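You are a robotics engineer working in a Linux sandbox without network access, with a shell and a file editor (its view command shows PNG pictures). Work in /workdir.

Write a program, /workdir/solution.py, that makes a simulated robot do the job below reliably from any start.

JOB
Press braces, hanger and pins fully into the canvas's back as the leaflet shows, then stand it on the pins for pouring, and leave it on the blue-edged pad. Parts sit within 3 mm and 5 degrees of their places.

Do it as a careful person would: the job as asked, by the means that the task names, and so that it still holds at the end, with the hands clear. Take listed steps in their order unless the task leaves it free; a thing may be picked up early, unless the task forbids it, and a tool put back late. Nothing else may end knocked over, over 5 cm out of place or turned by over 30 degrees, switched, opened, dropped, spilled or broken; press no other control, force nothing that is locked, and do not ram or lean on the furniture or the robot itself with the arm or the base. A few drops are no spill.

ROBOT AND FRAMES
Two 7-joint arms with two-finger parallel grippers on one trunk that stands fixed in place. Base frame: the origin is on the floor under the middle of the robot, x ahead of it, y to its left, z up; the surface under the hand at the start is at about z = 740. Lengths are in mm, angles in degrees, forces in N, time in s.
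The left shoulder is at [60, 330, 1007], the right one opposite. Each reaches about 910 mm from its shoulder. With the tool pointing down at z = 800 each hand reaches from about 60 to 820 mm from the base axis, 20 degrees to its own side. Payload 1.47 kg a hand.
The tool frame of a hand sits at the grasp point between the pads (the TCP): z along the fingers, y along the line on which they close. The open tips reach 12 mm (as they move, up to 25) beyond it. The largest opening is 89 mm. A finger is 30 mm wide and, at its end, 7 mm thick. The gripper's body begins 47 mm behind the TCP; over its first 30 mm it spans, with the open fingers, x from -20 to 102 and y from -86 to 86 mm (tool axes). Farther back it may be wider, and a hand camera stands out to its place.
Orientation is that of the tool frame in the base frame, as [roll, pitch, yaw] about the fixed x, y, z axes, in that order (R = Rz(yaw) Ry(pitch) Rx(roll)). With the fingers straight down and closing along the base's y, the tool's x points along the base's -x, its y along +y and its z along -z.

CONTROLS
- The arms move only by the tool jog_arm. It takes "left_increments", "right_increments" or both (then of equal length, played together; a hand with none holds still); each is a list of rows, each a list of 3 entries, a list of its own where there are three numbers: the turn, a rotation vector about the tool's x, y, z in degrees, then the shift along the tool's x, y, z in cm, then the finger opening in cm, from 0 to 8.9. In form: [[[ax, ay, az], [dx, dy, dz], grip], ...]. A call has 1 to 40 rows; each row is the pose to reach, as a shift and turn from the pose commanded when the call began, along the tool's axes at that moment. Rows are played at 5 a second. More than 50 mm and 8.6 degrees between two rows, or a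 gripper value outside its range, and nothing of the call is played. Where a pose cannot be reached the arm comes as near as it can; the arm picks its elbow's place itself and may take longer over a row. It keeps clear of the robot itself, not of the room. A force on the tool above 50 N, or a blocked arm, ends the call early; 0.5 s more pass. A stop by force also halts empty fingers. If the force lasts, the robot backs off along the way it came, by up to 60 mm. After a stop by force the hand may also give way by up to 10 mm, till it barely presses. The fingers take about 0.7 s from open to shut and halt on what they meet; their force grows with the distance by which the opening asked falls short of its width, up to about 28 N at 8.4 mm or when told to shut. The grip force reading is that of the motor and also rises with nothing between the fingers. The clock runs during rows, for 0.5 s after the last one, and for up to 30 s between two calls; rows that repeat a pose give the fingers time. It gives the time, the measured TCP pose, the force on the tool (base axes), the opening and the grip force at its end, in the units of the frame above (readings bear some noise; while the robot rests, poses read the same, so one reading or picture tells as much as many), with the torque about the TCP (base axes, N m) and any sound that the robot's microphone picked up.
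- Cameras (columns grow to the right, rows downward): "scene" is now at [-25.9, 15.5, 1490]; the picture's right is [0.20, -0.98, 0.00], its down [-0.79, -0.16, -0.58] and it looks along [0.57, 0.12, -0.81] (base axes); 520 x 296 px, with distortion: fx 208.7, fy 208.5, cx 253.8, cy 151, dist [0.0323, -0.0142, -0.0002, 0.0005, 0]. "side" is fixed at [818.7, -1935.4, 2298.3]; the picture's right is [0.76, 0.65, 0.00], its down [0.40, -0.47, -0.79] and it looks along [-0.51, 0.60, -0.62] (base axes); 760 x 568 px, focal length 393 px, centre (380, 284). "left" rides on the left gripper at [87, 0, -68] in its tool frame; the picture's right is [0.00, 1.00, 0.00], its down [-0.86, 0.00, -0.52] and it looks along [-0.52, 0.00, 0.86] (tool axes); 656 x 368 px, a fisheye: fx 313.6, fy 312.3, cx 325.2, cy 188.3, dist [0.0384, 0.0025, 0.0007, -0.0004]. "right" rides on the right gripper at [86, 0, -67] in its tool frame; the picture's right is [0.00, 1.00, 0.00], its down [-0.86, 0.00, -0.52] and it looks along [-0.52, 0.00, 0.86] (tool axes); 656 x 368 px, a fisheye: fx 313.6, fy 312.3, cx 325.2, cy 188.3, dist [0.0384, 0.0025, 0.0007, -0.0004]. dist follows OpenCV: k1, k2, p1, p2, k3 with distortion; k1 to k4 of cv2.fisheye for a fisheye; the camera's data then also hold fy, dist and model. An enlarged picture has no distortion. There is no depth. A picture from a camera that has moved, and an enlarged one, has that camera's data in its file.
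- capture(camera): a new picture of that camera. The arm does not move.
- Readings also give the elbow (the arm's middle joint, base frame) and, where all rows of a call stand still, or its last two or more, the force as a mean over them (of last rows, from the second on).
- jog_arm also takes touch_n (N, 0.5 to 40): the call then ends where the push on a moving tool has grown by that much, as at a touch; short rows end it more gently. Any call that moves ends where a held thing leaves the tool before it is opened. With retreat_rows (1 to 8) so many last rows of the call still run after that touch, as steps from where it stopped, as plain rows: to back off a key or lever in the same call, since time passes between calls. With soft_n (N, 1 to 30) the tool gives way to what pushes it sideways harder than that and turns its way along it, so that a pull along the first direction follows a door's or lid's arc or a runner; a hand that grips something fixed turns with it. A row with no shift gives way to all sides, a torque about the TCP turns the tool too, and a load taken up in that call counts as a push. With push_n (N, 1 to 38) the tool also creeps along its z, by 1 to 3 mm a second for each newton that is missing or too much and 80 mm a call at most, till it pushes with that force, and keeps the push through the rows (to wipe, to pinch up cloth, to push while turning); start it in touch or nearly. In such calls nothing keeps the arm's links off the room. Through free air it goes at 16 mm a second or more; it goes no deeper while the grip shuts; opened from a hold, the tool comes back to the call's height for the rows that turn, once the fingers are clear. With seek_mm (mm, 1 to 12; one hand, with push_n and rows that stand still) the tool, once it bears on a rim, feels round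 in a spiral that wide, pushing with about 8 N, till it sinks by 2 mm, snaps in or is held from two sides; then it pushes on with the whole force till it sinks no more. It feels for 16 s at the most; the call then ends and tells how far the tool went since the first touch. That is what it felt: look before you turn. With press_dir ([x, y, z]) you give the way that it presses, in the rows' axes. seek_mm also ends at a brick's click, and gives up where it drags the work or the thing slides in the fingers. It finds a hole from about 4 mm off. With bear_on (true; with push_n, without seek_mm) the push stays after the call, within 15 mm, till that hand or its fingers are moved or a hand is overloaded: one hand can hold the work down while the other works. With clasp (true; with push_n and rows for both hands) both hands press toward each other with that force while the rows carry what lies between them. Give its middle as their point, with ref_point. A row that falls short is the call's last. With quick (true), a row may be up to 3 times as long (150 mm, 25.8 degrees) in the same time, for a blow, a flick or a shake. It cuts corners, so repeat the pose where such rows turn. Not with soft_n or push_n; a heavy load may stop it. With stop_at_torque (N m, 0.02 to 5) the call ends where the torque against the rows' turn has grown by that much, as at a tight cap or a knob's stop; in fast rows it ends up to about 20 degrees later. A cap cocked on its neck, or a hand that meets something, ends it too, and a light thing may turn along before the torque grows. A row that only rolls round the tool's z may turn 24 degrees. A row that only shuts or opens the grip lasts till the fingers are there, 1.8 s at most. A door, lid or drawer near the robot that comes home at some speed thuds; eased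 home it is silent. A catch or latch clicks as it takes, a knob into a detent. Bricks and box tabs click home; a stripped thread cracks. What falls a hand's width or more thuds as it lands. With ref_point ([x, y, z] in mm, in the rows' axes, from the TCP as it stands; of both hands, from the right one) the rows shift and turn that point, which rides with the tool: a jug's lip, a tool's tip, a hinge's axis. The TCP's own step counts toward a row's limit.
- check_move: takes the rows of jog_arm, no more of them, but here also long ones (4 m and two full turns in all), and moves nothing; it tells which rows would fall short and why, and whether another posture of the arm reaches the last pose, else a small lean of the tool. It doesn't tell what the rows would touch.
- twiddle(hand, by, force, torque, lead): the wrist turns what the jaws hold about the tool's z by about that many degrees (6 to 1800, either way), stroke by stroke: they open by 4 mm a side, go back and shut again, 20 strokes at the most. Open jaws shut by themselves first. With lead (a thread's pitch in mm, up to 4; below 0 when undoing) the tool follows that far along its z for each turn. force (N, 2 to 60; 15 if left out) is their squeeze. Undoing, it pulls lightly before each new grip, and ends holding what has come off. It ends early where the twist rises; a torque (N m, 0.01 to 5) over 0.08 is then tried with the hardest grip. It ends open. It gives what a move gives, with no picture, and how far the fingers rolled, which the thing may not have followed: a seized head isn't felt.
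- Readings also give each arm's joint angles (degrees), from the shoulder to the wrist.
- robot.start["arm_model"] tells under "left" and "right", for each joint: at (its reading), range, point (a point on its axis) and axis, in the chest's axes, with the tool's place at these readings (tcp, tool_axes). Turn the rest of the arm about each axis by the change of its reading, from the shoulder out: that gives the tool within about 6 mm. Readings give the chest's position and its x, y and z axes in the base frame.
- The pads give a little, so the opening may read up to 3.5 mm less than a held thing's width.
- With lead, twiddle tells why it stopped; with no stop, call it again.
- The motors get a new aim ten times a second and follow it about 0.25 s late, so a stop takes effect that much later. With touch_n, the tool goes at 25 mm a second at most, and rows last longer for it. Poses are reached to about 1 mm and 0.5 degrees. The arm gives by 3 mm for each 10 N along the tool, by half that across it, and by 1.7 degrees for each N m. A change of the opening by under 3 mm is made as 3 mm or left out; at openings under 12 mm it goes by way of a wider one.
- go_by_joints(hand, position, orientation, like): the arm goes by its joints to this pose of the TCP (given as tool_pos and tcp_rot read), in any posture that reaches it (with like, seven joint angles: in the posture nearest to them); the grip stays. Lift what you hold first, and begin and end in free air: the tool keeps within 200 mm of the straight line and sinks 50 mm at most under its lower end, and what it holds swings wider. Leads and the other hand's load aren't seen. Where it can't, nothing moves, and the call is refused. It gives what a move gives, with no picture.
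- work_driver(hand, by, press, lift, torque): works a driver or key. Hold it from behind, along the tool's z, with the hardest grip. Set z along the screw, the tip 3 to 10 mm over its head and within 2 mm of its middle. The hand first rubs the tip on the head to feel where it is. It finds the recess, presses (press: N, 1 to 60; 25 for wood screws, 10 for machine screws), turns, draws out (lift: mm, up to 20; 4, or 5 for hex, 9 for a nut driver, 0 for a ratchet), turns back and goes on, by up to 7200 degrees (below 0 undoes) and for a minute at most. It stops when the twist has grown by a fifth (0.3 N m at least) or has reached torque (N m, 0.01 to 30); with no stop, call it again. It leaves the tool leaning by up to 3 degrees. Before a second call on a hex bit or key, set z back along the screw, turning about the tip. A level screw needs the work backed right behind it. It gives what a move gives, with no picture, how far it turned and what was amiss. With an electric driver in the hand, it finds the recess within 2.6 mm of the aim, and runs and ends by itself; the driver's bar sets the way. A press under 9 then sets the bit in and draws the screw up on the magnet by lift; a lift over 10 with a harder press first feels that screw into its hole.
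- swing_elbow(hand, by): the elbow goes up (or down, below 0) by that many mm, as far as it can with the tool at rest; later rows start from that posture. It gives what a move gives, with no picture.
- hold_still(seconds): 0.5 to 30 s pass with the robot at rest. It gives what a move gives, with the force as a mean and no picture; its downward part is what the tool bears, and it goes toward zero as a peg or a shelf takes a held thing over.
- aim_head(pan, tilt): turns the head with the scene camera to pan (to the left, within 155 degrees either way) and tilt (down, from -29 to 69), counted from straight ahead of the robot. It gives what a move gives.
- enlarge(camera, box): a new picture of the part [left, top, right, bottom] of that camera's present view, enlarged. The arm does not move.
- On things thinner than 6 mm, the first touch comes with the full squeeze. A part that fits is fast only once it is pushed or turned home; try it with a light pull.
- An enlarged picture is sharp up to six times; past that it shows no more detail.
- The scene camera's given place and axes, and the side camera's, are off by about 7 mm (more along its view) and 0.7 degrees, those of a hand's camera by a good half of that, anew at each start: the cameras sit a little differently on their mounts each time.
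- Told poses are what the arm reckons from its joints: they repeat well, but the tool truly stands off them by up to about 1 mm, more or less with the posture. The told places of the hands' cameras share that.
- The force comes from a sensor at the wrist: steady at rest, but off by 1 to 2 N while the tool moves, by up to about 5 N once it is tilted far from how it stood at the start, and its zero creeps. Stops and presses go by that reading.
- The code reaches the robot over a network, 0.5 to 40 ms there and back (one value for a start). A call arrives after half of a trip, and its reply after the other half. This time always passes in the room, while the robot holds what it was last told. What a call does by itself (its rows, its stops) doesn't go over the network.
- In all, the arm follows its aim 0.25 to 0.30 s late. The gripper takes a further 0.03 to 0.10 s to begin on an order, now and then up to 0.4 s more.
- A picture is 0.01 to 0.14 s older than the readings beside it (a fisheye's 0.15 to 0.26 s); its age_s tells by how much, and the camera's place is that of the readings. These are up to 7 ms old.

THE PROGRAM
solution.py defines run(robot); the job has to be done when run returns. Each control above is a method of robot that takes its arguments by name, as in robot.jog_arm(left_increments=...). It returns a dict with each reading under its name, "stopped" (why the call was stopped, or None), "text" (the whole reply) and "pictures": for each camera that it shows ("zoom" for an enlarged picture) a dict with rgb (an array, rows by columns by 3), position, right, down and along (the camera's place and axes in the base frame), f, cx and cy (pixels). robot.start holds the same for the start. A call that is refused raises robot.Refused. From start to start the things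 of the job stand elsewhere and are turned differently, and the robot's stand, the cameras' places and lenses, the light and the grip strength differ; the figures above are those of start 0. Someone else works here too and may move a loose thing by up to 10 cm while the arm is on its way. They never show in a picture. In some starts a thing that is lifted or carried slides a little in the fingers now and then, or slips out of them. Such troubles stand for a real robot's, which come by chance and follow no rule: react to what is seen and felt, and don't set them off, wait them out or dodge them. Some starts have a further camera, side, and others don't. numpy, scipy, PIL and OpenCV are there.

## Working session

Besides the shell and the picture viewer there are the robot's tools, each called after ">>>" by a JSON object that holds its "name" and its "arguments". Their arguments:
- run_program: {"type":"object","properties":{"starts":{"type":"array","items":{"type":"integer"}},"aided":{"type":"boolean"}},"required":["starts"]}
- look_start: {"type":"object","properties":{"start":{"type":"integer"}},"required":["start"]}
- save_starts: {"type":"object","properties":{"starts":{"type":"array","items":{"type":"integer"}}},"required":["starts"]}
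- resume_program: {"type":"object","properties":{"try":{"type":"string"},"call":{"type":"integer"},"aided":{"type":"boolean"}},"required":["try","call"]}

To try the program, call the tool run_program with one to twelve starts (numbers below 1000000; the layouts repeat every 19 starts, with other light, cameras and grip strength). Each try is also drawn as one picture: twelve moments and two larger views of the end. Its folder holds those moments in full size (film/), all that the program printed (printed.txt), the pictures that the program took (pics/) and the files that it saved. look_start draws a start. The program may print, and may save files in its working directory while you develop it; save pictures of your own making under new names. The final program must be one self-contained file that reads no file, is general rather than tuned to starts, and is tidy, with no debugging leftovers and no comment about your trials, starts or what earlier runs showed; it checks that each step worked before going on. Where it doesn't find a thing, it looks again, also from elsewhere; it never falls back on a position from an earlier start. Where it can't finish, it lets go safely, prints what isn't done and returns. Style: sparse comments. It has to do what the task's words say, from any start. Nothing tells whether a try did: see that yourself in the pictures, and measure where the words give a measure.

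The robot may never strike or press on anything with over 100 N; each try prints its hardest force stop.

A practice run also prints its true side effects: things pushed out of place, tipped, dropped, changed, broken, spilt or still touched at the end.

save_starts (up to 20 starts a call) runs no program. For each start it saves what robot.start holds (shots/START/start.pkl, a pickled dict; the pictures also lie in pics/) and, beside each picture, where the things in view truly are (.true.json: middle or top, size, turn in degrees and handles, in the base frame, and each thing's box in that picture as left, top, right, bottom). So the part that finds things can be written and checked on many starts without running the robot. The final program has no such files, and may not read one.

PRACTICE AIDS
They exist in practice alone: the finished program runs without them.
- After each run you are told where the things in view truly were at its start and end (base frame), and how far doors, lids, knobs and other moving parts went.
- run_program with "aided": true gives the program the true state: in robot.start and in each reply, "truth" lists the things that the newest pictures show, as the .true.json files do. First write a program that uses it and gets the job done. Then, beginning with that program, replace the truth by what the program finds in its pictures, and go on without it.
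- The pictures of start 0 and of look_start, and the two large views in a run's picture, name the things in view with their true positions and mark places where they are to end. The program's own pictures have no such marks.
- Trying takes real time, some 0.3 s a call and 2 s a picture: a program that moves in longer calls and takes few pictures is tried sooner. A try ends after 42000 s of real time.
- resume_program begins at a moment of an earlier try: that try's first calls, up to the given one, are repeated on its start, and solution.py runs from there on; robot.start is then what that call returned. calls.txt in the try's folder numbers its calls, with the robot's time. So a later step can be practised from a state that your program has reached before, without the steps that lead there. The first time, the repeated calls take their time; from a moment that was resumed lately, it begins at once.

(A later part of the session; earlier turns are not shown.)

```bash
cd /workdir; cat src/k_flip.py; cat src/i_hanger.py
```

```text
# The canvas is raised about the lower edge of its hanger side, and lowered about the heads of the pins on that side.
RAISING_PIVOT = np.array([0, CANVAS[1], -THICK])
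LOWERING_PIVOT = np.array([0, PIN_HOLES[0, 1] + HEAD / 2, PIN_HEIGHT])
TOP_EDGE = np.array([0, -CANVAS[1], 0])
LANDING, PITCH, LOOSE = 60.0, 32.0, 56.0


def tilted(canvas, pivot, angle):
    return canvas.swung(turn(canvas.R[:, 0], angle), canvas(pivot))


def edge_grip(azimuth):
    """A grip on the middle of the bar opposite the hanger, across the canvas's thickness."""
    return pinch(TOP_EDGE - Z * THICK / 2, turn(X, 90) @ tool_axes(azimuth), THICK, 26)


def stands(bench):
    """Places on the pad for the canvas on its pins, each with its cost."""
    rim = np.vstack([along_edges(rectangle(*CANVAS, z), 20)[0] for z in (0, -THICK)])
    boxes, found = bench.boxes(but=WHOLE), []
    for x, y, yaw in product((-15, -30, -42, -52), (0, 30, -30), (0, 10, -10)):
        stand = bench.pad @ flat(x, y, PIN_HEIGHT, 90 + yaw) @ Pose(R=turn(X, 180))
        points = np.vstack([stand(rim), tilted(stand, LOWERING_PIVOT, LANDING)(rim)])
        room = min(box_distance(box, points).min() for box in boxes)
        margin = (PAD - np.abs(bench.pad.inv()(stand(rim))[:, :2])).min()
        if room > 5 and margin > 0:
            found.append((stand, max(0, 25 - room) / 5 + max(0, 30 - margin) / 10))
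    return found


def swinging(raised, stand, grip):
    """The hand's way that swings the hanging canvas out, till its lower pins are just over the pad."""
    landing = tilted(stand, LOWERING_PIVOT, LANDING)
    poses = [raised.toward(landing, share) for share in np.linspace(0, 1, 7)]
    low = [min(pose([RAISING_PIVOT, -TOP_EDGE, LOWERING_PIVOT])[:, 2]) for pose in poses]
    return [pose.moved((TABLE + 16 - z) * Z) @ grip for pose, z in zip(poses, low)]


def lowering(stand, grip):
    """The hand's ways that lower the canvas onto its pins: first gripping it, then with it lying on the lower finger."""
    gripped = [tilted(stand, LOWERING_PIVOT, angle) for angle in np.linspace(LANDING, PITCH, 5)]
    opened = gripped[-1] @ grip.moved(-Z * (LOOSE - THICK) / 2)
    loose = [opened.moved(tilted(stand, LOWERING_PIVOT, angle)(TOP_EDGE) - gripped[-1](TOP_EDGE)) for angle in (24, 16, 8, 0)]
    loose.append(loose[-1].moved(-4 * Z))
    return [pose @ grip for pose in gripped], loose + [loose[-1] @ Pose(-60 * Z)]


def plan_raising(bench, hand, arc):
    """A grip from above with which the hand can take the canvas along the arc and then leave, its way and the plan."""
    side = hand.sign
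    grips = [(bar_grip(2, -side * 112, 90 + 90 * side, lean), abs(lean) / 10) for lean in (0, 15)]
    grips += [(bar_grip(2 + side, side * 80, azimuth, lean), 0.5 + abs(lean) / 10) for azimuth in (0, 180) for lean in (0, 15, -15)]
    grips = [(grip, cost + bench.worn(arc[0] @ grip) / 2) for grip, cost in grips
             if finger_room([arc[0] @ grip], BAR + 18, bench.boxes(but=BARE))[0] > 2]
    ways = [[pose @ grip for pose in (arc[0].moved(60 * Z), *arc, arc[-1] @ Pose(55 * Z))] for grip, _ in grips]
    for way in ways:
        aside = Pose(way[-1].p + side * 170 * Y, way[0].R)
        way += [way[-1].toward(aside, share) for share in (1 / 3, 2 / 3, 1)]
    found = ways and hand.plan(ways, [cost for _, cost in grips], BAR + 18, skip=WHOLE)
    return found and (grips[found.number][0], ways[found.number], found)


def plan_lowering(bench, hand, raised):
    """A grip and a stand with which the hand can take the raised canvas and lower it, and the plan."""
    options = [(edge_grip(azimuth), stand, cost) for stand, cost in stands(bench) for azimuth in (0, 180)]
    ways = [[raised @ grip @ Pose(-70 * Z)] + swinging(raised, stand, grip) + sum(lowering(stand, grip), [])
            for grip, stand, _ in options]
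    found = ways and hand.plan(ways, [cost for _, _, cost in options], LOOSE, skip=WHOLE)
    return found and (*options[found.number][:2], found)


def plan_turning(bench):
    """The hand that raises the canvas, the canvas's arc, which also draws it back and aside, and both hands' plans."""
    rim, boxes, found = along_edges(rectangle(*CANVAS, -THICK), 20)[0], bench.boxes(but=WHOLE), []
    for angle, back, aside in product((76, 83), (60, 100, 25), (0, 60)):
        for hand in (bench.right, bench.left):
            slide = Z - back * bench.canvas.R[:, 1] - hand.sign * aside * Y
            arc = [tilted(bench.canvas, RAISING_PIVOT, -angle * s).moved(s * slide) for s in np.linspace(0, 1, 9)]
            if min(box_distance(box, pose(rim)).min() for box in boxes for pose in arc[1:]) < 8:
                continue
            raising = plan_raising(bench, hand, arc)
            taking = raising and plan_lowering(bench, hand.other, arc[-1])
            if taking:
                found.append((raising[2].cost + taking[2].cost + aside / 200 + angle / 10, hand, arc, raising, taking))
                dbg('turning', hand.side, angle, back, aside, raising[2].cost, taking[2].cost)  #DBG
    if not found:
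        raise Trouble('no way to turn the canvas over was found')
    return min(found, key=lambda option: option[0])[1:]


def raise_canvas(bench):
    """One hand tilts the canvas up and the other takes its top bar; tells that hand, its grip and the place to stand it."""
    giver, arc, (grip, way, plan), (top_grip, stand, top_plan) = plan_turning(bench)
    taker, top, raising, leaving = giver.other, arc[-1] @ top_grip, way[1:len(arc) + 1], way[len(arc) + 1:]
    bench.use(giver).travel(way[0], plan.posture)
    take_bar(bench, giver, grip,
             lambda: giver.move(*[pose for pose in raising[::-1] if pose.p[2] < giver.pose.p[2] + 3], speed=80, spin=20))
    giver.go(*raising[1:], speed=80, spin=20)
    bench.put_canvas(arc[-1])
    taker.grip(LOOSE)
    taker.travel(top @ Pose(-70 * Z), top_plan.posture)
    taker.go(top @ Pose(-36 * Z))
    if taker.feel(top) > 3:
        raise Trouble('the canvas was not handed over')
    taker.take('canvas', THICK, lambda: lower_canvas(bench, taker, top_grip, stand))
    giver.grip(BAR + 18, slowly=True)
    giver.go(*leaving, speed=120)
    with suppress(Trouble):
        giver.park()
    return taker, top_grip, stand


def lower_canvas(bench, hand, grip, stand):
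    hand.load = hand.load._replace(put_back=lambda: hand.feel(lowering(stand, grip)[0][-1]))
    hand.move(*swinging(bench.canvas, stand, grip), speed=80, spin=20)
    landing = lowering(stand, grip)[0][0]
    hand.feel(landing.moved(-4 * Z), 2.5)
    slid = np.clip(hand.pose.p[2] - landing.p[2], 0, 14) / np.sin(np.radians(LANDING))
    dbg('landed', hand.pose.p - landing.p, hand.force, hand.gap)  #DBG
    stand = stand.moved(stand.R[:, 1] * slid * np.cos(np.radians(LANDING)))
    gripped, loose = lowering(stand, grip.moved(-slid * Y))
    hand.move(*gripped[1:], speed=70, spin=15)
    hand.grip(LOOSE, slowly=True)
    hand.move(*loose[:-2], speed=50)
    hand.move(*loose[-2:], speed=40)
    bench.put_canvas(stand)
    hand.go(hand.pose.moved(110 * Z))


def see_standing(bench):
    """Looks for the canvas's face at the height of a canvas on its pins; tells its pose, or None."""
    hand, level = bench.use(bench.left), bench.pad @ Pose((-20, 0, PIN_HEIGHT + THICK))
    hand.visit(level.p, 430, off=2)
    hand.clear_view()
    picture = hand.look(level(corners(np.append(PAD + 40, 0))))
    found = search([picture], Grid(level, 330, 3), rectangle(*CANVAS), range(0, 180, 2), 3)
    fits = [fit_outline([picture], pose, rectangle(*CANVAS), (8, 4, 2), (20, 20, 10, 0.01, 0.01, 10), 6) for _, pose in found]
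    pose, share = max(fits, key=lambda fit: fit[1])
    dbg('standing', pose, share)  #DBG
    dark = np.median(picture.plan_view(Grid(pose, CANVAS, 10))[0]) < 0.6 * np.percentile(picture.rgb, 95)
    return pose if share > 0.6 and abs(pose.p[2] - level.p[2]) < 12 and dark and not back_up(picture, pose) else None


def turn_over(bench):
    face = see_standing(bench) if bench.canvas.R[2, 2] < 0.9 else None
    if not face:
        lay_out_canvas(bench)
        lower_canvas(bench, *raise_canvas(bench))
        face = see_standing(bench)
    if not face or (np.abs(bench.pad.inv()(face(PIN_HOLES))[:, :2]) > PAD - HEAD / 2).any():
        raise Trouble('the canvas does not stand on the pad')


LENGTH, WIDTH = 2 * HANGER[:2]
HANGER_CORNERS = np.vstack([corners(HANGER * (1, 1, 0.5)) - Z * HANGER[2] / 2, [(x, 0, -HANGER[2] - PRONG) for x in (19, -19)]])


def see_hanger(bench):
    """Finds the loose hanger; tells the way in which it lies, and that way's frame."""
    bench.things.pop('loose hanger', None)
    for hand, area, pictures in bench.see_small_parts():
        for place in find_brass(pictures, area):
            close = []
            for slants in ((0, 15, 30), (30, 45, 15)):
                hand.visit(place, 170, slants, off=6)
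                close.append(hand.look(place, 62))
            found = find_hanger(close, place)
            dbg('hanger', place, found and found[1], true(bench.robot, 'sawtooth hanger'))  #DBG
            if found:
                lie, ground = found
                floor = TABLE + CLOTH * bench.over_canvas(ground.p)
                if ground.p[2] < floor + 4 and lies_level(ground):
                    ground, _ = fit_outline(close, flat(*ground.p[:2], floor, ground.yaw), lie.edges, (1.5, 0.8), step=1)
                bench.things['loose hanger'] = Box(ground @ Pose((0, np.mean(lie.sides), 6)), np.array([24.5, 8, 6]))
                return lie, ground
    raise Trouble('the hanger was not found')


def end_grips(ground, leans, rolls):
    options = []
    for azimuth, lean, roll, offset in product((90, -90), leans, rolls, (0, 8, -8)):
        rise = 1.2 + (15 - abs(offset)) * np.sin(np.radians(abs(lean))) + 0.55 * abs(roll)
        grip = pinch(rise * Z, tool_axes(azimuth, lean) @ turn(X, roll), LENGTH, 0) @ Pose((offset, 0, 0))
        options.append(('loose hanger', ground, grip, LENGTH, abs(offset) / 8 + abs(lean) / 10 + abs(roll) / 2))
    return options


def cross_grips(lie, ground):
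    width = np.ptp(lie.sides)
    return [('loose hanger', ground, pinch(np.array([x, np.mean(lie.sides), 1.2]), tool_axes(azimuth), width, 0), width, 4)
            for azimuth in (0, 180) for x in (9, -9, 19, -19, 29, -29)]


def take_hanger(bench, hand, lie, ground, grip, width):
    """Grips the hanger, starting from above the grip; tells its pose in the hand."""
    hand.grip(width + 11)
    hand.go((ground @ grip).moved(40 * Z))
    picture = hand.look(ground(6 * Z), 40)
    seen, share = fit_outline([picture], ground, lie.edges, (2, 1), (2, 2, 0.01, 0.01, 0.01, 4), 1)
    dbg('take hanger', seen, share)  #DBG
    if share < 0.3:
        raise Trouble('the hanger is not where it was')
    pinch_at(hand, ground @ grip, width, 'hanger')
    del bench.things['loose hanger']
    held = hand.pose.inv() @ ground @ lie.hanger
    held.p[1] = 0
    hand.go(hand.pose.moved(40 * Z), speed=100)
    return held


def pick_hanger(bench):
    """Takes the hanger by its ends in the upright right hand, after laying it elsewhere if need be; tells its pose there."""
    for _ in range(4):
        lie, ground = see_hanger(bench)
        choice = lies_level(ground) and approach(bench, bench.use(bench.right), end_grips(ground, [0], [0]))
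        if choice:
            return take_hanger(bench, bench.right, lie, *choice[1:])
        grips = end_grips(ground, (0, 12, -12, 25, -25, 38, -38), (0, 6, -6)) + cross_grips(lie, ground)
        for hand in (bench.right, bench.left):
            choice = approach(bench, bench.use(hand), grips)
            if choice:
                put_aside(bench, hand, take_hanger(bench, hand, lie, *choice[1:])(HANGER_CORNERS))
                break
        else:
            drag_clear(bench, 'loose hanger', ground([(x, 0, lie.height) for x in (0, 19, -19)]))
    raise Trouble('the hanger could not be picked up')


def held_hanger(hand, held):
    """Looks at the hanger in the left hand; tells its pose there."""
    picture, pose = hand.look(hand.pose(held.p), 34), hand.pose @ held
    a, b, c = HANGER - 0.1
    x = a * np.sign(held.R[0, 0])
    end = [(x, b, 0), (x, b, -c), (x, -b, -c), (x, -b, 0)]
    seen, share = refit([picture], pose, rectangle(a, b) + list(zip(end, end[1:])), [(x, 0, 0) for x in (0, 3, -3, 6, -6)],
                        (2, 1, 0.5), (3, 0.5, 2, 0.5, 3, 0.5), 0.8)
    dbg('held hanger', hand.pose.inv() @ seen, share)  #DBG
    if share < 0.6:
        raise Trouble('the hanger has shifted in the fingers')
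    return hand.pose.inv() @ seen @ flat(0, 0, 0, 180 * (toothed(picture, seen) < -0.1))


def toothed(picture, hanger):
    """Above zero if the teeth are on the side that the hanger's y points to."""
    x = np.arange(-11.4, 11.5, 0.2)
    wave = np.exp(2j * np.pi * x / 5.7)
    swings = []
    for side in (1, -1):
        points = np.stack(np.broadcast_arrays(x, side * np.array([[4.6], [5.0], [5.4]]), 0), -1)
        rgb = np.log(picture.sample(picture.project(hanger(points))) + 12).mean(0)
        swings.append(norm(np.abs(wave @ (rgb - rgb.mean(0)))) / len(x))
    dbg('teeth', swings)  #DBG
    return swings[0] - swings[1]


def hand_over(bench, held):
    """The left hand takes the hanger from the right one, from behind; tells its pose in the left hand."""
    left, right = bench.left, bench.right
    grip = pinch(np.array([6.0, 0, 0]), tool_axes(180), WIDTH, 6.5)
    head_on = held.R[2, 2] > 0.5
    if head_on and held.R[0, 1] < 0:
        held = held @ flat(0, 0, 0, 180)
    for yaw, roll in product((0, 25, -25, 50, -50), (90, 80, 100) if head_on else (45, 60, 30)):
        hanger = Pose(bench.canvas.p + (140 if head_on else 75) * Z, turn(Z, 180 + yaw) @ turn(X, roll))
        give, take = hanger @ held.inv(), hanger @ grip
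        ways = [[pose @ Pose(-Z * back) for back in (90, 0)] for pose in (give, take)]
        plans = [hand.plan([way], gap=70, fingers=True) for hand, way in zip((right, left), ways)]
        if all(plans):
            break
    else:
        raise Trouble('the hands cannot meet')
    dbg('hand over', roll, yaw, plans)  #DBG
    right.travel(ways[0][0], plans[0].posture)
    left.travel(ways[1][0], plans[1].posture)
    left.grip(WIDTH + 14)
    right.go(give)
    hanger, pictures = right.pose @ held, []
    for back in (60, 25):
        left.go(hanger @ grip @ Pose(-Z * back))
        pictures.append(left.look(hanger.p, 34))
    sides = [((-20, y, 0), (20, y, 0)) for y in (HANGER[1], -HANGER[1])]
    seen, share = refit(pictures, hanger, sides, [(0, y, 0) for y in (0, 3, -3)], (2, 1, 0.5), (0.01, 3, 1, 0.01, 0.01, 1), 0.8)
    teeth = sum(toothed(picture, seen) for picture in pictures)
    dbg('offered', hanger, seen, share, true(bench.robot, 'sawtooth hanger'))  #DBG
    if share < 0.45:
        raise Trouble('the hanger has shifted in the fingers')
    left.go(seen @ grip @ Pose(-Z * 14))
    if left.feel(seen @ grip, 4) > 2.5:
        raise Trouble('the hanger was not handed over')
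    held = left.pose.inv() @ seen @ flat(0, 0, 0, 180 * (teeth < 0))
    left.take('hanger', WIDTH, lambda: put_aside(bench, left, held(HANGER_CORNERS)))
    right.grip(LENGTH + 14)
    right.go(right.pose @ Pose(-Z * 90), speed=100)
    return held


def lay_hanger(bench):
    hand = bench.left
    held = hand_over(bench, pick_hanger(bench))
    bench.use(hand)

    def height():
        return (hand.pose @ held).p[2] - BACK - HANGER[2]

    for _ in range(5):
        held = held_hanger(hand, held)
        goal = bench.canvas @ HANGER_SEAT @ held.inv()
        hand.begin([[goal.moved(-30 * bench.canvas.R[:, 1]) @ Pose((-35, 0, -45)), goal]], skip=BARE)
        if not bench.check_holes(hand.look(bench.canvas(HANGER_HOLES), 70), HANGER_HOLES):
            bench.see_canvas(hand)
            continue
        held = held_hanger(hand, held)
        goal = bench.canvas @ HANGER_SEAT @ held.inv()
        hand.go(goal.moved(12 * Z))
        hand.settle(goal.moved(12 * Z), 2)
        hand.feel(goal.moved(1.5 * Z), 4)
        dbg('lay', height(), hand.force)  #DBG
        if height() > 4:
            wiggle(hand, bench.canvas(HANGER_SEAT.p), 4, 2.2, 1.5)
            dbg('wiggled', height(), hand.force)  #DBG
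        if height() < 4:
            hand.push(4, [hand.pose] * 4, soft_n=1)
            dbg('pushed', height(), hand.force, lowest_finger(hand.pose, WIDTH) - BACK)  #DBG
            hand.shift(Z * max(1.5, BACK + 2 - lowest_finger(hand.pose, WIDTH)))
            return hand.release(35)
        hand.go(hand.pose.moved(25 * Z), speed=50)
    raise Trouble('the hanger did not go into its holes')


def fit_hanger(bench):
    fit(bench, 'hanger', lambda: lay_hanger(bench), HANGER_SEAT([(x, 0, 0) for x in (0, 19, -19)]),
        Box(HANGER_SEAT @ Pose(-Z * HANGER[2] / 2), HANGER * (1, 1, 0.5)))
```

```bash
cd /workdir
cat src/e_sight_pin.py src/d_outline.py
```

```text
# A pin's frame: origin under its flange, z toward its head. The profile gives radius and height.
PIN_PROFILE = np.array([(0, 0), (9.1, 0), (9.1, 3.05), (5.95, 5.85), (6.4, 21.8), (10.8, 26.8), (11.2, 31.0),
                        (10.5, 31.75), (0, 31.75)])
PIN_HEIGHT, NEEDLE, FLANGE, HEAD, HEAD_MIDDLE = 31.75, 11.2, 18.2, 22.4, 29.4
PIN_RIMS = np.array([r * heading(a) + z * Z for r, z in [(0, -NEEDLE), *PIN_PROFILE[[1, 6]]] for a in range(0, 360, 20)])


def redness(rgb):
    """High for red, but not for wood or magenta."""
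    r, g, b = np.moveaxis(rgb, -1, 0)
    red = np.minimum(r - 2 * g + b, np.maximum(r + g / 2 - 2 * b, 0)) / (r + g + 25)
    return red - np.median(red[red < 0.2])


def off_pin(points):
    """How far points in a pin's frame lie outside its body."""
    q = np.stack([np.hypot(points[..., 0], points[..., 1]), points[..., 2]], -1)[..., None, :]
    a, step = PIN_PROFILE[:-1], np.diff(PIN_PROFILE, axis=0)
    share = np.clip(((q - a) * step).sum(-1) / (step ** 2).sum(1), 0, 1)
    distance = np.linalg.norm(q - a - share[..., None] * step, axis=-1).min(-1)
    inside = q[..., 0, 0] < np.interp(q[..., 0, 1], PIN_PROFILE[1:-1, 1], PIN_PROFILE[1:-1, 0], left=-1, right=-1)
    return np.where(inside, -distance, distance)


@lru_cache(maxsize=8)
def red_rims(picture, glint):
    """The rims of red things, and where these are not just the borders of a glint of that many pixels."""
    red = (cv2.GaussianBlur(redness(picture.rgb), (0, 0), 1.0) > 0.11).astype(np.uint8)
    whole = cv2.morphologyEx(red, cv2.MORPH_CLOSE, cv2.getStructuringElement(cv2.MORPH_ELLIPSE, (glint, glint)))
    outside = cv2.dilate(1 - whole, np.ones((3, 3)))
    return cv2.findContours(red, cv2.RETR_EXTERNAL, cv2.CHAIN_APPROX_NONE)[0], outside


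def red_rays(picture, place, radius, count):
    """Lines of sight along the rims of red things near a place."""
    scale = picture.f / norm(place - picture.camera.p)
    rims, outside = red_rims(picture, 2 * int(1.2 * scale) + 1)
    rims = [r[:, 0] for r in rims if len(r) > 25 * scale]
    if not rims:
        return np.zeros((0, 3))
    uv = np.vstack(rims)
    tangent = np.vstack([np.roll(r, -3, 0) - np.roll(r, 3, 0) for r in rims]) + 1e-6
    near = np.linalg.norm(uv - picture.project(place), axis=1) < radius * scale
    keep = np.flatnonzero(near * outside[uv[:, 1], uv[:, 0]] * picture.shows(uv))
    if not len(keep):
        return np.zeros((0, 3))
    keep = keep[::-(-len(keep) // count)]
    uv, tangent = uv[keep], tangent[keep]
    outward = tangent[:, ::-1] * (-1, 1) / np.linalg.norm(tangent, axis=1, keepdims=True)
    span = np.clip(0.6 * scale, 2.5, 4)
    offsets = np.linspace(-span, span, 17)
    probes = uv[:, None] + offsets[:, None] * outward[:, None]
    rgb = picture.sample(probes)
    contrast = rgb[:, :1] - rgb[:, -1:]
    share = np.clip(((rgb - rgb[:, -1:]) * contrast).sum(2) / ((contrast ** 2).sum(2) + 1e-6), 0, 1)
    rays = picture.rays(uv + (span * 17 / 16 * (2 * share.mean(1) - 1))[:, None] * outward)[picture.shows(probes).all(1)]
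    return rays / np.linalg.norm(rays, axis=1, keepdims=True)


def pin_misses(pin, eyes, rays):
    """By how much each line of sight misses the pin's rim."""
    eyes, rays = pin.inv()(eyes), rays @ pin.R
    depth = ((Z * PIN_HEIGHT / 2 - eyes) * rays).sum(1)
    for span in (20, 2.5, 0.3):
        depths = depth[:, None] + np.linspace(-span, span, 17)
        off = off_pin(eyes[:, None] + depths[..., None] * rays[:, None])
        depth = depths[np.arange(len(rays)), off.argmin(1)]
    return off.min(1), eyes + depth[:, None] * rays


def fit_pin(pictures, start, doubt, count=130):
    """Fits a pin to the red rims in the pictures; tells its pose, and the share of those rims that it explains."""
    rays = [red_rays(p, pin_middle(start), 28, count) for p in pictures]
    eyes = np.vstack([np.tile(p.camera.p, (len(r), 1)) for p, r in zip(pictures, rays)])
    rays, doubt, by = np.vstack(rays), np.array(doubt, float), np.zeros(6)
    if len(rays) < 15:
        return start, 0.0

    def pose(by):
        return nudged(Pose(pin_middle(start), start.R), by) @ Pose(-Z * PIN_HEIGHT / 2)

    for reach in (6, 5, 4, 3, 2, 1.5, 1, 1, 0.7, 0.7, 0.5, 0.5):
        miss, touch = pin_misses(pose(by), eyes, rays)
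        touch = pose(by)(touch)
        J = (off_pin(np.array([pose(by + 0.05 * d).inv()(touch) for d in np.eye(6)])) - miss).T / 0.05
        w = 1 / (1 + (miss / reach) ** 2) ** 2 / reach ** 2
        by = by - np.linalg.solve(J.T * w @ J + np.diag(doubt ** -2), J.T * w @ miss + by / doubt ** 2)
    miss = pin_misses(pose(by), eyes, rays)[0]
    return pose(by), float(np.mean(np.exp(-(miss / 0.8) ** 2) - (miss < -1.5)))


def lying_pin(middle, yaw, tilt=86.0):
    """A pin with its head toward the yaw."""
    return Pose(middle, turn(Z, yaw) @ turn(Y, tilt)) @ Pose(-Z * PIN_HEIGHT / 2)


def pin_middle(pin):
    return pin(Z * PIN_HEIGHT / 2)


def hide_pin(picture, pin, margin):
    picture.hide(pin([(HEAD / 2 + margin) * heading(a) + z * Z for a in range(0, 360, 20) for z in (-margin, PIN_HEIGHT + margin)]))


def find_pins(pictures, area):
    """The pins that lie or stand in an area, which has to be in at least two of the pictures; the plainest come first."""
    grid = Grid(area.pose.moved(Z * 11), area.half, 2.0)
    spots, pins = [], []
    for picture in pictures:
        rgb, shown = picture.plan_view(grid)
        red = np.clip(redness(rgb) / 0.3, 0, 1) * shown
        spots += [(score, pose, picture) for score, pose
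                  in search_patch(red, grid, within(15, 7), within(20, 14), 26, range(0, 180, 15), 7, 17) if score > 0.35]
    spots.sort(key=lambda spot: -spot[0])
    for least in (0.65, 0.35):
        for _, pose, picture in spots:
            uv = picture.project(pose.p)
            if not picture.shows(uv):
                continue
            starts = [lying_pin(picture.on_level(uv, TABLE + z), pose.yaw + a, tilt)
                      for z, tilt in ((11, 86), (22, 100)) for a in (0, 180)]
            starts += [lying_pin(picture.on_level(uv, TABLE + z), 0, tilt) for z, tilt in ((38, 0), (16, 180), (34, 180))]
            pin, share = max((fit_pin(pictures, s, (10, 10, 10, 25, 25, 0.01), 50) for s in starts), key=lambda fit: fit[1])
            dbg('pin', pin_middle(pin), bearing(pin.R[:, 2]), np.degrees(np.arccos(pin.R[2, 2])), share)  #DBG
            if share > least and -6 < pin(PIN_RIMS)[:, 2].min() - TABLE < 32:
                pins.append(pin)
                for other in pictures:
                    hide_pin(other, pin, 0.5)
    return pins


def loop(corners, z=0.0):
    points = [(x, y, z) for x, y in corners]
    return list(zip(points, points[1:] + points[:1]))


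def rectangle(a, b, z=0.0, x=0.0, y=0.0):
    return loop([(x + a, y + b), (x - a, y + b), (x - a, y - b), (x + a, y - b)], z)


def corners(half):
    return np.array([(x, y, z) for x in (1, -1) for y in (1, -1) for z in (1, -1)]) * half


def along_edges(edges, step):
    """Points spread along the edges, and the edges' directions there."""
    points, directions = [], []
    for a, b in np.array(edges, float):
        n = max(1, round(norm(b - a) / step))
        points += [a + (b - a) * (k + 0.5) / n for k in range(n)]
        directions += [unit(b - a)] * n
    return np.array(points), np.array(directions)


def edge_field(pictures, grid, faint):
    """The direction of the edges in a plan view, as a vector of twice the angle and of a length up to one."""
    total, seen = 0, 0
    for picture in pictures:
        rgb, shown = picture.plan_view(grid)
        level = cv2.GaussianBlur(np.log(rgb + 12), (0, 0), 0.7)
        gx, gy = (cv2.Sobel(level, -1, dx, 1 - dx, scale=1 / 8) for dx in (1, 0))
        field = cv2.GaussianBlur(np.dstack([(gy * gy - gx * gx).sum(2), -2 * (gx * gy).sum(2)]), (0, 0), 0.6)
        shown = cv2.erode(shown.astype(np.uint8), np.ones((5, 5)))[..., None]
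        total = total + shown * field / (np.linalg.norm(field, axis=2, keepdims=True) + 3 * faint ** 2)
        seen = seen + shown
    return (total / np.maximum(seen, 1)).astype(np.float32)


def match(image, grid, template, yaws, count, apart):
    """The best places of a template, which is a function of the yaw, in a plan view: (score, pose), best first."""
    best, best_yaw = np.full(image.shape[:2], -9.0), np.zeros(image.shape[:2])
    for yaw in yaws:
        pattern = template(yaw).astype(np.float32)
        n = len(pattern) // 2
        score = cv2.matchTemplate(cv2.copyMakeBorder(image, n, n, n, n, cv2.BORDER_CONSTANT), pattern, cv2.TM_CCORR)
        best_yaw[score > best] = yaw
        best = np.maximum(best, score)
    found = []
    for _ in range(count):
        row, column = np.unravel_index(best.argmax(), best.shape)
        found.append((best[row, column], Pose(grid.at(column, row), grid.pose.R @ turn(Z, best_yaw[row, column]))))
        cv2.circle(best, (int(column), int(row)), int(apart / grid.step), -9.0, -1)
    return found


def search(pictures, grid, edges, yaws, count=1, apart=20.0, faint=0.03, absent=()):
    """Where a flat outline lies in the grid's plane; the absent edges count against a place."""
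    points, directions = along_edges(list(edges) + list(absent), grid.step / 2)
    present = len(along_edges(edges, grid.step / 2)[0])
    weights = np.where(np.arange(len(points)) < present, 1, -1)[:, None] / present
    n = int(np.linalg.norm(points[:, :2], axis=1).max() / grid.step) + 2

    def template(yaw):
        at = np.round(points @ turn(Z, yaw).T / grid.step).astype(int) + n
        angle = 2 * (np.arctan2(directions[:, 1], directions[:, 0]) + np.radians(yaw))
        pattern = np.zeros((2 * n + 1, 2 * n + 1, 2))
        np.add.at(pattern, (at[:, 1], at[:, 0]), np.stack([np.cos(angle), np.sin(angle)], 1) * weights)
        return pattern

    return match(edge_field(pictures, grid, faint), grid, template, yaws, count, apart)


def search_patch(image, grid, inside, around, radius, yaws, count=1, apart=20.0):
    """Where a plan view is higher inside a shape than around it; both are tests on x and y."""
    near = Grid(Pose(), radius, grid.step)

    def template(yaw):
        x, y, _ = np.moveaxis(near.points @ turn(Z, yaw), -1, 0)
        plus, minus = inside(x, y), around(x, y) & ~inside(x, y)
        return plus / plus.sum() - minus / minus.sum()

    return match(image.astype(np.float32), grid, template, yaws, count, apart)


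def within(a, b):
    return lambda x, y: (np.abs(x) < a) & (np.abs(y) < b)


def nudged(pose, by):
    """Shifted and turned in its own axes."""
    return pose @ Pose(by[:3], turned(by[3:]))


def edges_near(picture, points, directions, reach, faint):
    """For points on an outline: which are shown, the edge found near each, its normal, the scale and its strength."""
    uv = picture.project(points)
    tangent = picture.project(points + directions) - uv
    tangent /= np.linalg.norm(tangent, axis=1, keepdims=True) + 1e-9
    normal = tangent[:, ::-1] * (1, -1)
    scale = picture.f / np.linalg.norm(points - picture.camera.p, axis=1)
    span = max(2.5, reach * np.median(scale))
    offsets = np.arange(-np.ceil(2 * span) - 4, np.ceil(2 * span) + 5) / 2
    probes = uv[:, None] + offsets[:, None] * normal[:, None]
    shown = picture.shows(probes).all(1)
    level = sum(picture.sample(probes + s * tangent[:, None]) for s in (-2, -1, 0, 1, 2)) / 5
    level /= level.mean(1, keepdims=True) + 12
    slope = np.linalg.norm(level[:, 4:] + level[:, 3:-1] - level[:, 1:-3] - level[:, :-4], axis=2) / 3
    offsets = offsets[2:-2]
    left, middle, right = slope[:, :-2], slope[:, 1:-1], slope[:, 2:]
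    worth = (middle >= left) * (middle > right) * np.sqrt(middle) * np.exp(-(offsets[1:-1] / span) ** 2)
    pick = np.arange(len(uv)), worth.argmax(1)
    fine = 0.25 * (left - right)[pick] / np.minimum((left - 2 * middle + right)[pick], -1e-9)
    strength = (worth[pick] > 0) * middle[pick] ** 2 / (middle[pick] ** 2 + 3 * faint ** 2)
    return shown, uv + (offsets[1:-1][pick[1]] + np.clip(fine, -0.5, 0.5))[:, None] * normal, normal, scale, strength


LEVEL, FIXED = (20, 20, 0.01, 0.01, 0.01, 20), (0.01,) * 6


def fit_outline(pictures, pose, edges, reaches=(4, 2, 1), doubt=LEVEL, step=3.0, faint=0.02):
    """Moves an outline onto the pictures' edges, each way as freely as the doubt says.

    Tells the pose, and the share of the outline in view that lies on an edge.
    """
    points, directions = along_edges(edges, step)
    doubt, by, share = np.array(doubt, float), np.zeros(6), 0.0
    for reach in reaches:
        now = nudged(pose, by)
        found = [edges_near(p, now(points), directions @ now.R.T, reach, faint) for p in pictures]
        weight = np.concatenate([strength[shown] for shown, _, _, _, strength in found])
        if len(weight) < 8:
            return pose, 0.0

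        def misses(by):
            at = nudged(pose, by)(points)
            return np.concatenate([(((p.project(at) - uv) * normal).sum(1) / scale)[shown]
                                   for p, (shown, uv, normal, scale, _) in zip(pictures, found)])

        for _ in range(5):
            miss = misses(by)
            J = np.stack([misses(by + 0.01 * d) - miss for d in np.eye(6)], 1) / 0.01
            w = weight / (1 + (3 * miss / reach) ** 2) / reach ** 2
            by = by - np.linalg.solve(J.T * w @ J + np.diag(doubt ** -2), J.T * w @ miss + by / doubt ** 2)
        share = float(np.mean(weight * np.exp(-(1.5 * misses(by) / reach) ** 2)))
    return nudged(pose, by), share


def refit(pictures, pose, edges, shifts, *arguments):
    """The best of several fits, begun from the pose shifted in its own axes."""
    return max((fit_outline(pictures, pose @ Pose(shift), edges, *arguments) for shift in shifts), key=lambda fit: fit[1])
```

```bash
cd /workdir; cat src/a_base.py src/b_picture.py src/e_sight.py; cat dev/off.py | head -60
```

```text
"""Fit braces, hanger and pins to a pouring canvas and stand it on its pins on the pad."""
from collections import namedtuple
from contextlib import contextmanager, suppress
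from functools import lru_cache
from itertools import product

import cv2
import numpy as np
from scipy.optimize import least_squares
from scipy.spatial.transform import Rotation

TABLE = 740.0
PAD = np.array([195.0, 240.0])
PAD_BORDER = 30.0
BLOCK = np.array([55.0, 90.0, 10.0])

# The canvas's frame: origin in the middle of its back, x along it, y toward the hanger, z out of the back.
CANVAS = np.array([177.8, 139.7])
THICK = 18.0
BAR = 38.0
CLOTH = 4.0
BACK = TABLE + THICK
PIN_HOLES = np.array([[158.8, 120.6, 0], [-158.8, 120.6, 0], [-158.8, -120.6, 0], [158.8, -120.6, 0]])
HANGER_HOLES = np.array([[19.0, 125.9, 0], [-19.0, 125.9, 0]])

X, Y, Z = np.eye(3)


class Trouble(Exception):
    """A step did not work out."""


def turn(axis, degrees):
    return Rotation.from_rotvec(np.asarray(axis, float) * degrees, degrees=True).as_matrix()


def turned(vector):
    return Rotation.from_rotvec(vector, degrees=True).as_matrix()


def turn_vector(R):
    return Rotation.from_matrix(R).as_rotvec(degrees=True)


def norm(v):
    return float(np.linalg.norm(v))


def unit(v):
    return np.asarray(v, float) / norm(v)


def heading(degrees):
    return turn(Z, degrees)[:, 0]


def bearing(v):
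    return float(np.degrees(np.arctan2(v[1], v[0])))


def wrap(degrees, period=360.0):
    return (degrees + period / 2) % period - period / 2


class Pose:
    def __init__(self, p=(0, 0, 0), R=np.eye(3)):
        self.p, self.R = np.array(p, float), np.array(R, float)

    def __matmul__(self, other):
        return Pose(self.p + self.R @ other.p, self.R @ other.R)

    def __call__(self, points):
        return np.asarray(points, float) @ self.R.T + self.p

    def inv(self):
        return Pose(-self.R.T @ self.p, self.R.T)

    def moved(self, shift):
        return Pose(self.p + shift, self.R)

    def swung(self, R, about):
        return Pose(about + R @ (self.p - about), R @ self.R)

    def toward(self, other, share):
        return Pose(self.p + share * (other.p - self.p), self.R @ turned(share * turn_vector(self.R.T @ other.R)))

    def apart(self, other):
        return norm(other.p - self.p), norm(turn_vector(self.R.T @ other.R))

    @property
    def yaw(self):
        return bearing(self.R[:, 0])

    def __repr__(self):  #DBG
        return '<%s %s>' % (np.round(self.p, 1), np.round(Rotation.from_matrix(self.R).as_euler('xyz', degrees=True), 1))  #DBG


def flat(x, y, z, yaw):
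    return Pose((x, y, z), turn(Z, yaw))


def lies_level(pose):
    return pose.R[2, 2] > 0.999


def tool_axes(azimuth, lean=0.0):
    """Fingers down with the camera toward the azimuth; a lean swings the fingers toward the camera's side."""
    return turn(Z, azimuth) @ turn(Y, -lean) @ np.diag([1.0, -1.0, -1.0])


Box = namedtuple('Box', 'pose half')


def box_distance(box, points):
    d = np.abs((points - box.pose.p) @ box.pose.R) - box.half
    return np.linalg.norm(np.maximum(d, 0), axis=-1) + np.minimum(d.max(-1), 0)


class Picture:
    """An enlarged picture, which is free of distortion, with its camera's pose."""

    def __init__(self, data, correction=Pose()):
        u, _, vt = np.linalg.svd(np.array([data['right'], data['down'], data['along']], float).T)
        self.told = Pose(data['position'], u @ vt)
        self.camera = self.told @ correction
        self.f, self.centre = data['f'], np.array([data['cx'], data['cy']]) - 0.5
        self.rgb = np.asarray(data['rgb'], np.float32)
        self.hidden = np.zeros(self.rgb.shape[:2], np.uint8)

    def project(self, points):
        q = (np.asarray(points, float) - self.camera.p) @ self.camera.R
        return q[..., :2] / np.maximum(q[..., 2:], 1.0) * self.f + self.centre

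    def rays(self, uv):
        xy = (np.asarray(uv, float) - self.centre) / self.f
        return np.concatenate([xy, np.ones(xy.shape[:-1] + (1,))], -1) @ self.camera.R.T

    def on_level(self, uv, z):
        d = self.rays(uv)
        return self.camera.p + d * (z - self.camera.p[2]) / d[..., 2:]

    def hide(self, points):
        uv = np.clip(self.project(points), -5000, 5000).astype(np.int32)
        cv2.fillConvexPoly(self.hidden, cv2.convexHull(uv), 1)

    def shows(self, uv):
        h, w = self.hidden.shape
        u, v = np.round(np.clip(uv[..., 0], -1, w)).astype(int), np.round(np.clip(uv[..., 1], -1, h)).astype(int)
        inside = (u > 0) & (v > 0) & (u < w - 1) & (v < h - 1)
        return inside & (self.hidden[np.clip(v, 0, h - 1), np.clip(u, 0, w - 1)] == 0)

    def sample(self, uv, image=None):
        uv = uv.astype(np.float32)
        return cv2.remap(self.rgb if image is None else image, uv[..., 0], uv[..., 1], cv2.INTER_LINEAR,
                         borderMode=cv2.BORDER_REPLICATE)

    def plan_view(self, grid):
        """The colours at a grid's points, and where the picture shows them."""
        uv = self.project(grid.points)
        step = grid.step * self.f / norm(grid.pose.p - self.camera.p)
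        image = cv2.GaussianBlur(self.rgb, (0, 0), 0.4 * step) if step > 1.5 else self.rgb
        return self.sample(uv, image), self.shows(uv)


class Grid:
    """Points on a plane; columns run along the pose's x, rows along its y."""

    def __init__(self, pose, half, step):
        self.pose, self.step = pose, step
        self.count = np.ceil(np.broadcast_to(half, 2) / step).astype(int)
        self.x, self.y = np.meshgrid(*(np.arange(-n, n + 1) * step for n in self.count))
        self.points = pose(np.stack([self.x, self.y, 0 * self.x], -1))

    def at(self, column, row):
        return self.pose(np.append((np.array([column, row]) - self.count) * self.step, 0))


FRAME = rectangle(*CANVAS) + rectangle(*(CANVAS - BAR))
POCKETS = [edge for yaw, inner, end in ((0, 139.8, 153.8), (90, 101.7, 115.4), (180, 139.8, 153.8), (270, 101.7, 115.4))
           for edge in flat(0, 0, 0, yaw)(loop([(inner, 12.85), (end, 12.85), (end, -12.85), (inner, -12.85)])[:3])]
RINGS = np.vstack([PIN_HOLES, HANGER_HOLES])
PAD_EDGES = rectangle(*PAD) + rectangle(*(PAD - PAD_BORDER))

# The leaflet leans back from its foot; its largest black drawing is this far along and up the sheet.
SHEET = Pose(R=turn(X, 62))
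SHEET_HALF = np.array([210.0, 150.0])
DRAWING, DRAWING_HALF = np.array([123.5, 66.0, 0.0]), np.array([66.5, 52.0])


def brightness(rgb):
    return np.log(rgb.mean(-1) + 8)


def find_pad(picture):
    grid = Grid(flat(600, 50, TABLE, 0), (400, 500), 5)
    rgb, shown = picture.plan_view(grid)
    blue = np.log(rgb[..., 2] + 12) - np.log(rgb[..., 0] + 12)
    outer, inner = within(*PAD), within(*(PAD - PAD_BORDER))
    score, pad = search_patch(np.clip(blue - np.median(blue[shown]), 0, 0.5) * shown, grid,
                              lambda x, y: outer(x, y) & ~inner(x, y), within(*(PAD + 30)), 350, range(-45, 45, 3))[0]
    dbg('pad', score, pad, fit_outline([picture], pad, PAD_EDGES, (10, 5, 3), step=10))  #DBG
    return fit_outline([picture], pad, PAD_EDGES, (10, 5, 3), step=10)[0] if score > 0.06 else None


def find_leaflet(picture, pad):
    """The pose of the leaflet's foot, which stands behind the pad."""
    edges, fits = SHEET(rectangle(*SHEET_HALF, y=SHEET_HALF[1]) + 3 * rectangle(*DRAWING_HALF, 0, *DRAWING[:2])), []
    for behind in (170, 240):
        grid = Grid(flat(pad.p[0] + behind, pad.p[1], TABLE, -90) @ SHEET @ Pose((0, 70, 0)), (480, 160), 4)
        dark = -brightness(picture.plan_view(grid)[0])
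        for score, drawing in search_patch(dark, grid, within(*DRAWING_HALF), within(*(DRAWING_HALF + 16)), 90, [0], 2, 100):
            middle = picture.on_level(picture.project(drawing.p), TABLE + SHEET(DRAWING)[2])
            starts = [Pose(middle - turn(Z, yaw) @ SHEET(DRAWING), turn(Z, yaw)) for yaw in range(-110, -65, 5)]
            fits += [fit_outline([picture], start, edges, (14, 8, 5), step=10) for start in starts if score > 0.5]
    foot, share = max(fits, key=lambda fit: fit[1], default=(None, 0))
    dbg('leaflet', foot, share)  #DBG
    return foot if share > 0.45 else None


def back_up(picture, canvas):
    """Whether the canvas shows its wooden bars."""
    rgb = picture.sample(picture.project(canvas(along_edges(rectangle(*(CANVAS - BAR / 2)), 20)[0]))[None])[0] + 8
    dbg('back up', np.median(rgb[:, 0] / rgb[:, 2]))  #DBG
    return np.median(rgb[:, 0] / rgb[:, 2]) > 1.4


def find_ring(picture, place, reach):
    """Where in the picture the dark ring round a hole of the canvas is."""
    grid, spot = Grid(Pose(place), reach + 6.5, 0.25), Grid(Pose(), 6.5, 0.25)
    rgb, shown = picture.plan_view(grid)
    if shown.mean() < 0.5:
        return None
    radius, pixel = np.hypot(spot.x, spot.y), norm(place - picture.camera.p) / picture.f
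    ring = np.where(radius < 3.55, np.clip(1.5 * pixel - 0.3, 0, 0.75), radius < 4.95)
    pattern = cv2.GaussianBlur(-ring.astype(np.float32), (0, 0), max(2, 3 * pixel))
    score = cv2.matchTemplate(np.ascontiguousarray(rgb[..., 0]), pattern, cv2.TM_CCOEFF_NORMED)
    row, column = np.unravel_index(score.argmax(), score.shape)
    inside = 0 < row < len(score) - 1 and 0 < column < len(score) - 1
    if score.max() < 0.6 or not inside or not shown[row:row + len(ring), column:column + len(ring)].all():
        return None
    lines = score[row, column - 1:column + 2], score[row - 1:row + 2, column]
    fine = [0.5 * (a - c) / min(a - 2 * b + c, -1e-9) for a, b, c in lines]
    return picture.project(grid.at(*(spot.count + (column, row) + fine)))


def find_rings(picture, canvas, reach, rings):
    found = [(picture, ring, find_ring(picture, canvas(ring), reach)) for ring in rings]
    return [f for f in found if f[2] is not None]


def fit_rings(sights, canvas):
    def misses(by):
        pose = canvas @ flat(by[0], by[1], 0, by[2])
        return np.concatenate([(p.on_level(uv, BACK) - pose(ring))[:2] for p, ring, uv in sights] + [by / (50, 50, 1)])

    by = least_squares(misses, np.zeros(3), loss='soft_l1', f_scale=0.4).x
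    return canvas @ flat(by[0], by[1], 0, by[2])


def fit_camera(sights, canvas):
    """How a hand's camera sits off its told place, and where the canvas is, from rings seen from several sides."""
    def misses(by):
        pose = canvas @ flat(by[6], by[7], 0, by[8])
        for picture, _, _ in sights:
            picture.camera = nudged(picture.told, by[:6])
        return np.concatenate([(p.on_level(uv, BACK) - pose(ring))[:2] for p, ring, uv in sights] +
                              [by[:3] / 12, by[3:6] / 1.5])

    by = least_squares(misses, np.zeros(9), loss='soft_l1', f_scale=0.5).x
    by = least_squares(misses, by, loss='cauchy', f_scale=0.7).x
    allowed = [0.7 + norm(p.camera.p - canvas(ring)) / 130 for p, ring, _ in sights]
    agreeing = (np.linalg.norm(misses(by)[:-6].reshape(-1, 2), axis=1) < allowed).sum()
    return nudged(Pose(), by[:6]), canvas @ flat(by[6], by[7], 0, by[8]), agreeing


# A brace's frame: origin in the middle of its upper face, x along it.
Brace = namedtuple('Brace', 'name half seat')
LONG = Brace('long brace', np.array([153.5, 12.5, 5.0]), Pose())
SHORT = Brace('short brace', np.array([115.0, 12.5, 5.0]), flat(0, 0, 0, 90))


def brace_edges(brace):
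    edges = rectangle(*brace.half[:2])
    return edges + 3 * edges[1::2]


def woodiness(rgb):
    return np.log(np.maximum(rgb[..., 0] - rgb[..., 2], 0) + 25)


def find_brace(pictures, brace, area):
    """The brace's pose, and how well the faintest of its sides and ends shows."""
    def wood(grid):
        views = [picture.plan_view(grid) for picture in pictures]
        seen = sum(shown for _, shown in views)
        return np.ma.array(sum(woodiness(rgb) * shown for rgb, shown in views) / np.maximum(seen, 1), mask=seen == 0)

    a, b, _ = brace.half
    beyond = [((s * (a + 6), y, 0), (s * (a + 46), y, 0)) for s in (1, -1) for y in (b, -b)]
    yaws, fits = np.arange(0, 180, 1.5), []
    for height in (28, 13):
        grid = Grid(area.pose.moved(height * Z), area.half, 2)
        table = np.ma.median(wood(grid))
        found = search(pictures, grid, brace_edges(brace), yaws, 4, 12, absent=beyond)
        found += search_patch((wood(grid) - table).filled(0), grid, within(a, b), within(a + 30, b + 8), a + 35, yaws, 3, 12)
        for _, pose in found:
            pose, _ = fit_outline(pictures, pose, brace_edges(brace), (8, 4, 2, 1), (8, 5, 10, 0.01, 3, 3))
            level = [wood(Grid(pose @ Pose((x, 0, 0)), (8, 8), 2)).filled(0).mean() for x in (a - 12, 12 - a, a + 12, -a - 12)]
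            wooden = min(level[:2]) > table + 0.1 and min(np.subtract(level[:2], level[2:])) > -0.15
            fits.append((pose, wooden * min(fit_outline(pictures, pose, [e], (1.2,), FIXED, 2)[1] for e in rectangle(a, b))))
    dbg(brace.name, [(round(float(s), 2), p) for p, s in sorted(fits, key=lambda f: -f[1])[:4]])  #DBG
    return max(fits, key=lambda fit: fit[1])


# The hanger's frame: origin in the middle of its back, x along it, y toward its teeth, z away from its prongs.
HANGER = np.array([24.5, 6.0, 8.0])
PRONG = 8.0
HANGER_SEAT = flat(0, HANGER_HOLES[0, 1], HANGER[2], 180)

# The ways in which the hanger lies, each in a frame on the ground under its middle.
Lie = namedtuple('Lie', 'hanger height sides edges')
ON_SIDE = Lie(Pose((0, -4, 6), turn(X, 90)), 12, (-4, 12),
              loop([(24.5, -4), (24.5, 4), (14.5, 4), (14.5, -2.5), (-14.5, -2.5), (-14.5, 4), (-24.5, 4), (-24.5, -4)], 12) +
              [((x + side, 5.5, 6), (x + side, 10.5, 6)) for x in (19, -19) for side in (1.25, -1.25)])
ON_BACK = Lie(Pose(R=turn(X, 180)), 8, (-6, 6),
              rectangle(5, 6, 8, 19.5) + rectangle(5, 6, 8, -19.5) + [((-13, y, 1.5), (13, y, 1.5)) for y in (6, -6)])


def brassiness(picture, grid):
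    rgb, shown = picture.plan_view(grid)
    return shown * (rgb[..., 1] - rgb[..., 2]) / (rgb[..., 0] + 20)


def find_brass(pictures, area):
    grid = Grid(area.pose.moved(10 * Z), area.half, 1.5)
    brass = np.max([brassiness(picture, grid) for picture in pictures], 0)
    return [pose.p for score, pose in match(brass, grid, lambda _: np.full((3, 3), 1 / 9), [0], 3, 60) if score > 0.35]


def brass_at(picture, ground):
    return np.percentile(brassiness(picture, Grid(ground @ Pose(6 * Z), (28, 12), 1)), 96) > 0.37


def find_hanger(pictures, place):
    """The way in which the hanger lies near a place, and that way's frame; None if it is not there."""
    fits = []
    for lie, level in product((ON_SIDE, ON_BACK), (TABLE + 1, BACK)):
        grid = Grid(flat(*place[:2], level + lie.height, 0), 55, 0.7)
        for (_, top), tilt in product(search(pictures, grid, lie.edges, range(0, 360, 3), 2, 8), (0.01, 10)):
            ground, share = fit_outline(pictures, top.moved(-lie.height * Z), lie.edges, (3, 1.5, 0.8), (2, 2, 3, tilt, tilt, 4), 1)
            if share > 0.35 and any(brass_at(picture, ground) for picture in pictures):
                fits.append((share - tilt / 100, lie, ground))
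    dbg('hanger fits', [(round(s, 2), lie.height, g) for s, lie, g in sorted(fits, key=lambda f: -f[0])[:5]])  #DBG
    return max(fits, key=lambda fit: fit[0])[1:] if fits else None


def find_block(pictures, area):
    grid = Grid(area.pose.moved(Z * 2 * BLOCK[2]), area.half, 2.5)
    score, pose = search(pictures, grid, rectangle(*BLOCK[:2]), range(0, 180, 2))[0]
    return fit_outline(pictures, pose, rectangle(*BLOCK[:2]))[0] if score > 0.6 else None


import sys, glob, json, time
sys.path.insert(0,'/workdir/dev')
import sol
from sol import *
sol.dbg=lambda *a: print(*a)
def load(f,corr=Pose()):
    d=json.load(open(f[:-4]+'.json')); d['rgb']=cv2.imread(f)[:,:,::-1].copy(); p=Picture(d,corr); p.name=f; return p
def truth(n):
    out={}
    for f in sorted(glob.glob('/workdir/shots/%d/pics/*.true.json'%(n%19))):
        for t in json.load(open(f))['things']:
            c=t.get('centre',t.get('top'))
            l=out.setdefault(t['name'],[])
            if not any(np.allclose(c,o[0]) for o in l): l.append((np.array(c),t['yaw'],t.get('tilt')))
    return out
SETS={int(d.split('start')[1]):sorted(glob.glob(d+'/pics/*zoom.png')) for d in glob.glob('/workdir/runs/00[67]_start*')}
def draw(p,pose=None,edges=(),im=None,col=(0,255,0),k=1):
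    if im is None: im=cv2.resize(np.clip(p.rgb,0,255).astype(np.uint8)[:,:,::-1].copy(),None,fx=k,fy=k,interpolation=cv2.INTER_CUBIC)
    for e in edges:
        a,b=((p.project(pose(e))+0.5)*k-0.5)*16
        cv2.line(im,tuple(int(v) for v in a),tuple(int(v) for v in b),col,1,cv2.LINE_AA,4)
    return im
def mont(ims,cols,W=None,out='/workdir/dev/a.png'):
    if W: ims=[cv2.resize(i,None,fx=W/i.shape[1],fy=W/i.shape[1],interpolation=cv2.INTER_AREA) for i in ims]
    H=max(i.shape[0] for i in ims); W=max(i.shape[1] for i in ims)
    ims=[cv2.copyMakeBorder(i,0,H-i.shape[0],0,W-i.shape[1],0) for i in ims]
    while len(ims)%cols: ims.append(np.zeros_like(ims[0]))
    cv2.imwrite(out,np.vstack([np.hstack(ims[k:k+cols]) for k in range(0,len(ims),cols)]))
def draw_pin(p,pin,im=None,col=(0,255,0)):
    E=[e for r,z in sol.PIN_PROFILE[1:-1] for e in loop([r*heading(a)[:2] for a in range(0,360,10)],z)]+[((0,0,0),(0,0,-NEEDLE))]
    return draw(p,pin,E,im,col)
class FH:
    def __init__(s,p,gap,corr): s.pose=p.told@MOUNT.inv(); s.gap=gap; s.correction=corr
def hide(p,gap,corr): Hand.hide_fingers(FH(p,gap,corr),p)

def runpic(run,*calls):
    """pictures of a run by the call numbers in its log, with that run's camera corrections"""
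    import re
    d=(glob.glob('/workdir/runs/%s'%run) or glob.glob('/workdir/runs/%s*'%run))[0]
    lines=[l for l in open(d+'/log.txt') if ' pic ' in l and 'box' in l]
    files=sorted(glob.glob(d+'/pics/*zoom.png'),key=lambda f:int(f.split('/')[-1].split('_')[0]))[-len(lines):]
    st=sorted(glob.glob(d+'/state*.py'),key=lambda f:int(re.findall(r'state(\d+)',f)[0]))
    corr={}
    if st:
        for side,txt in re.findall(r'b\.(\w+)\.correction=(.*)',open(st[-1]).read()): corr[side]=eval(txt)
    out=[]
    for c in calls:
        k=[i for i,l in enumerate(lines) if l.startswith('  #%d pic'%c)][0]
        out.append(load(files[k],corr.get(re.findall(r"'camera': '(\w+)'",lines[k])[0],Pose())))
    return out
```

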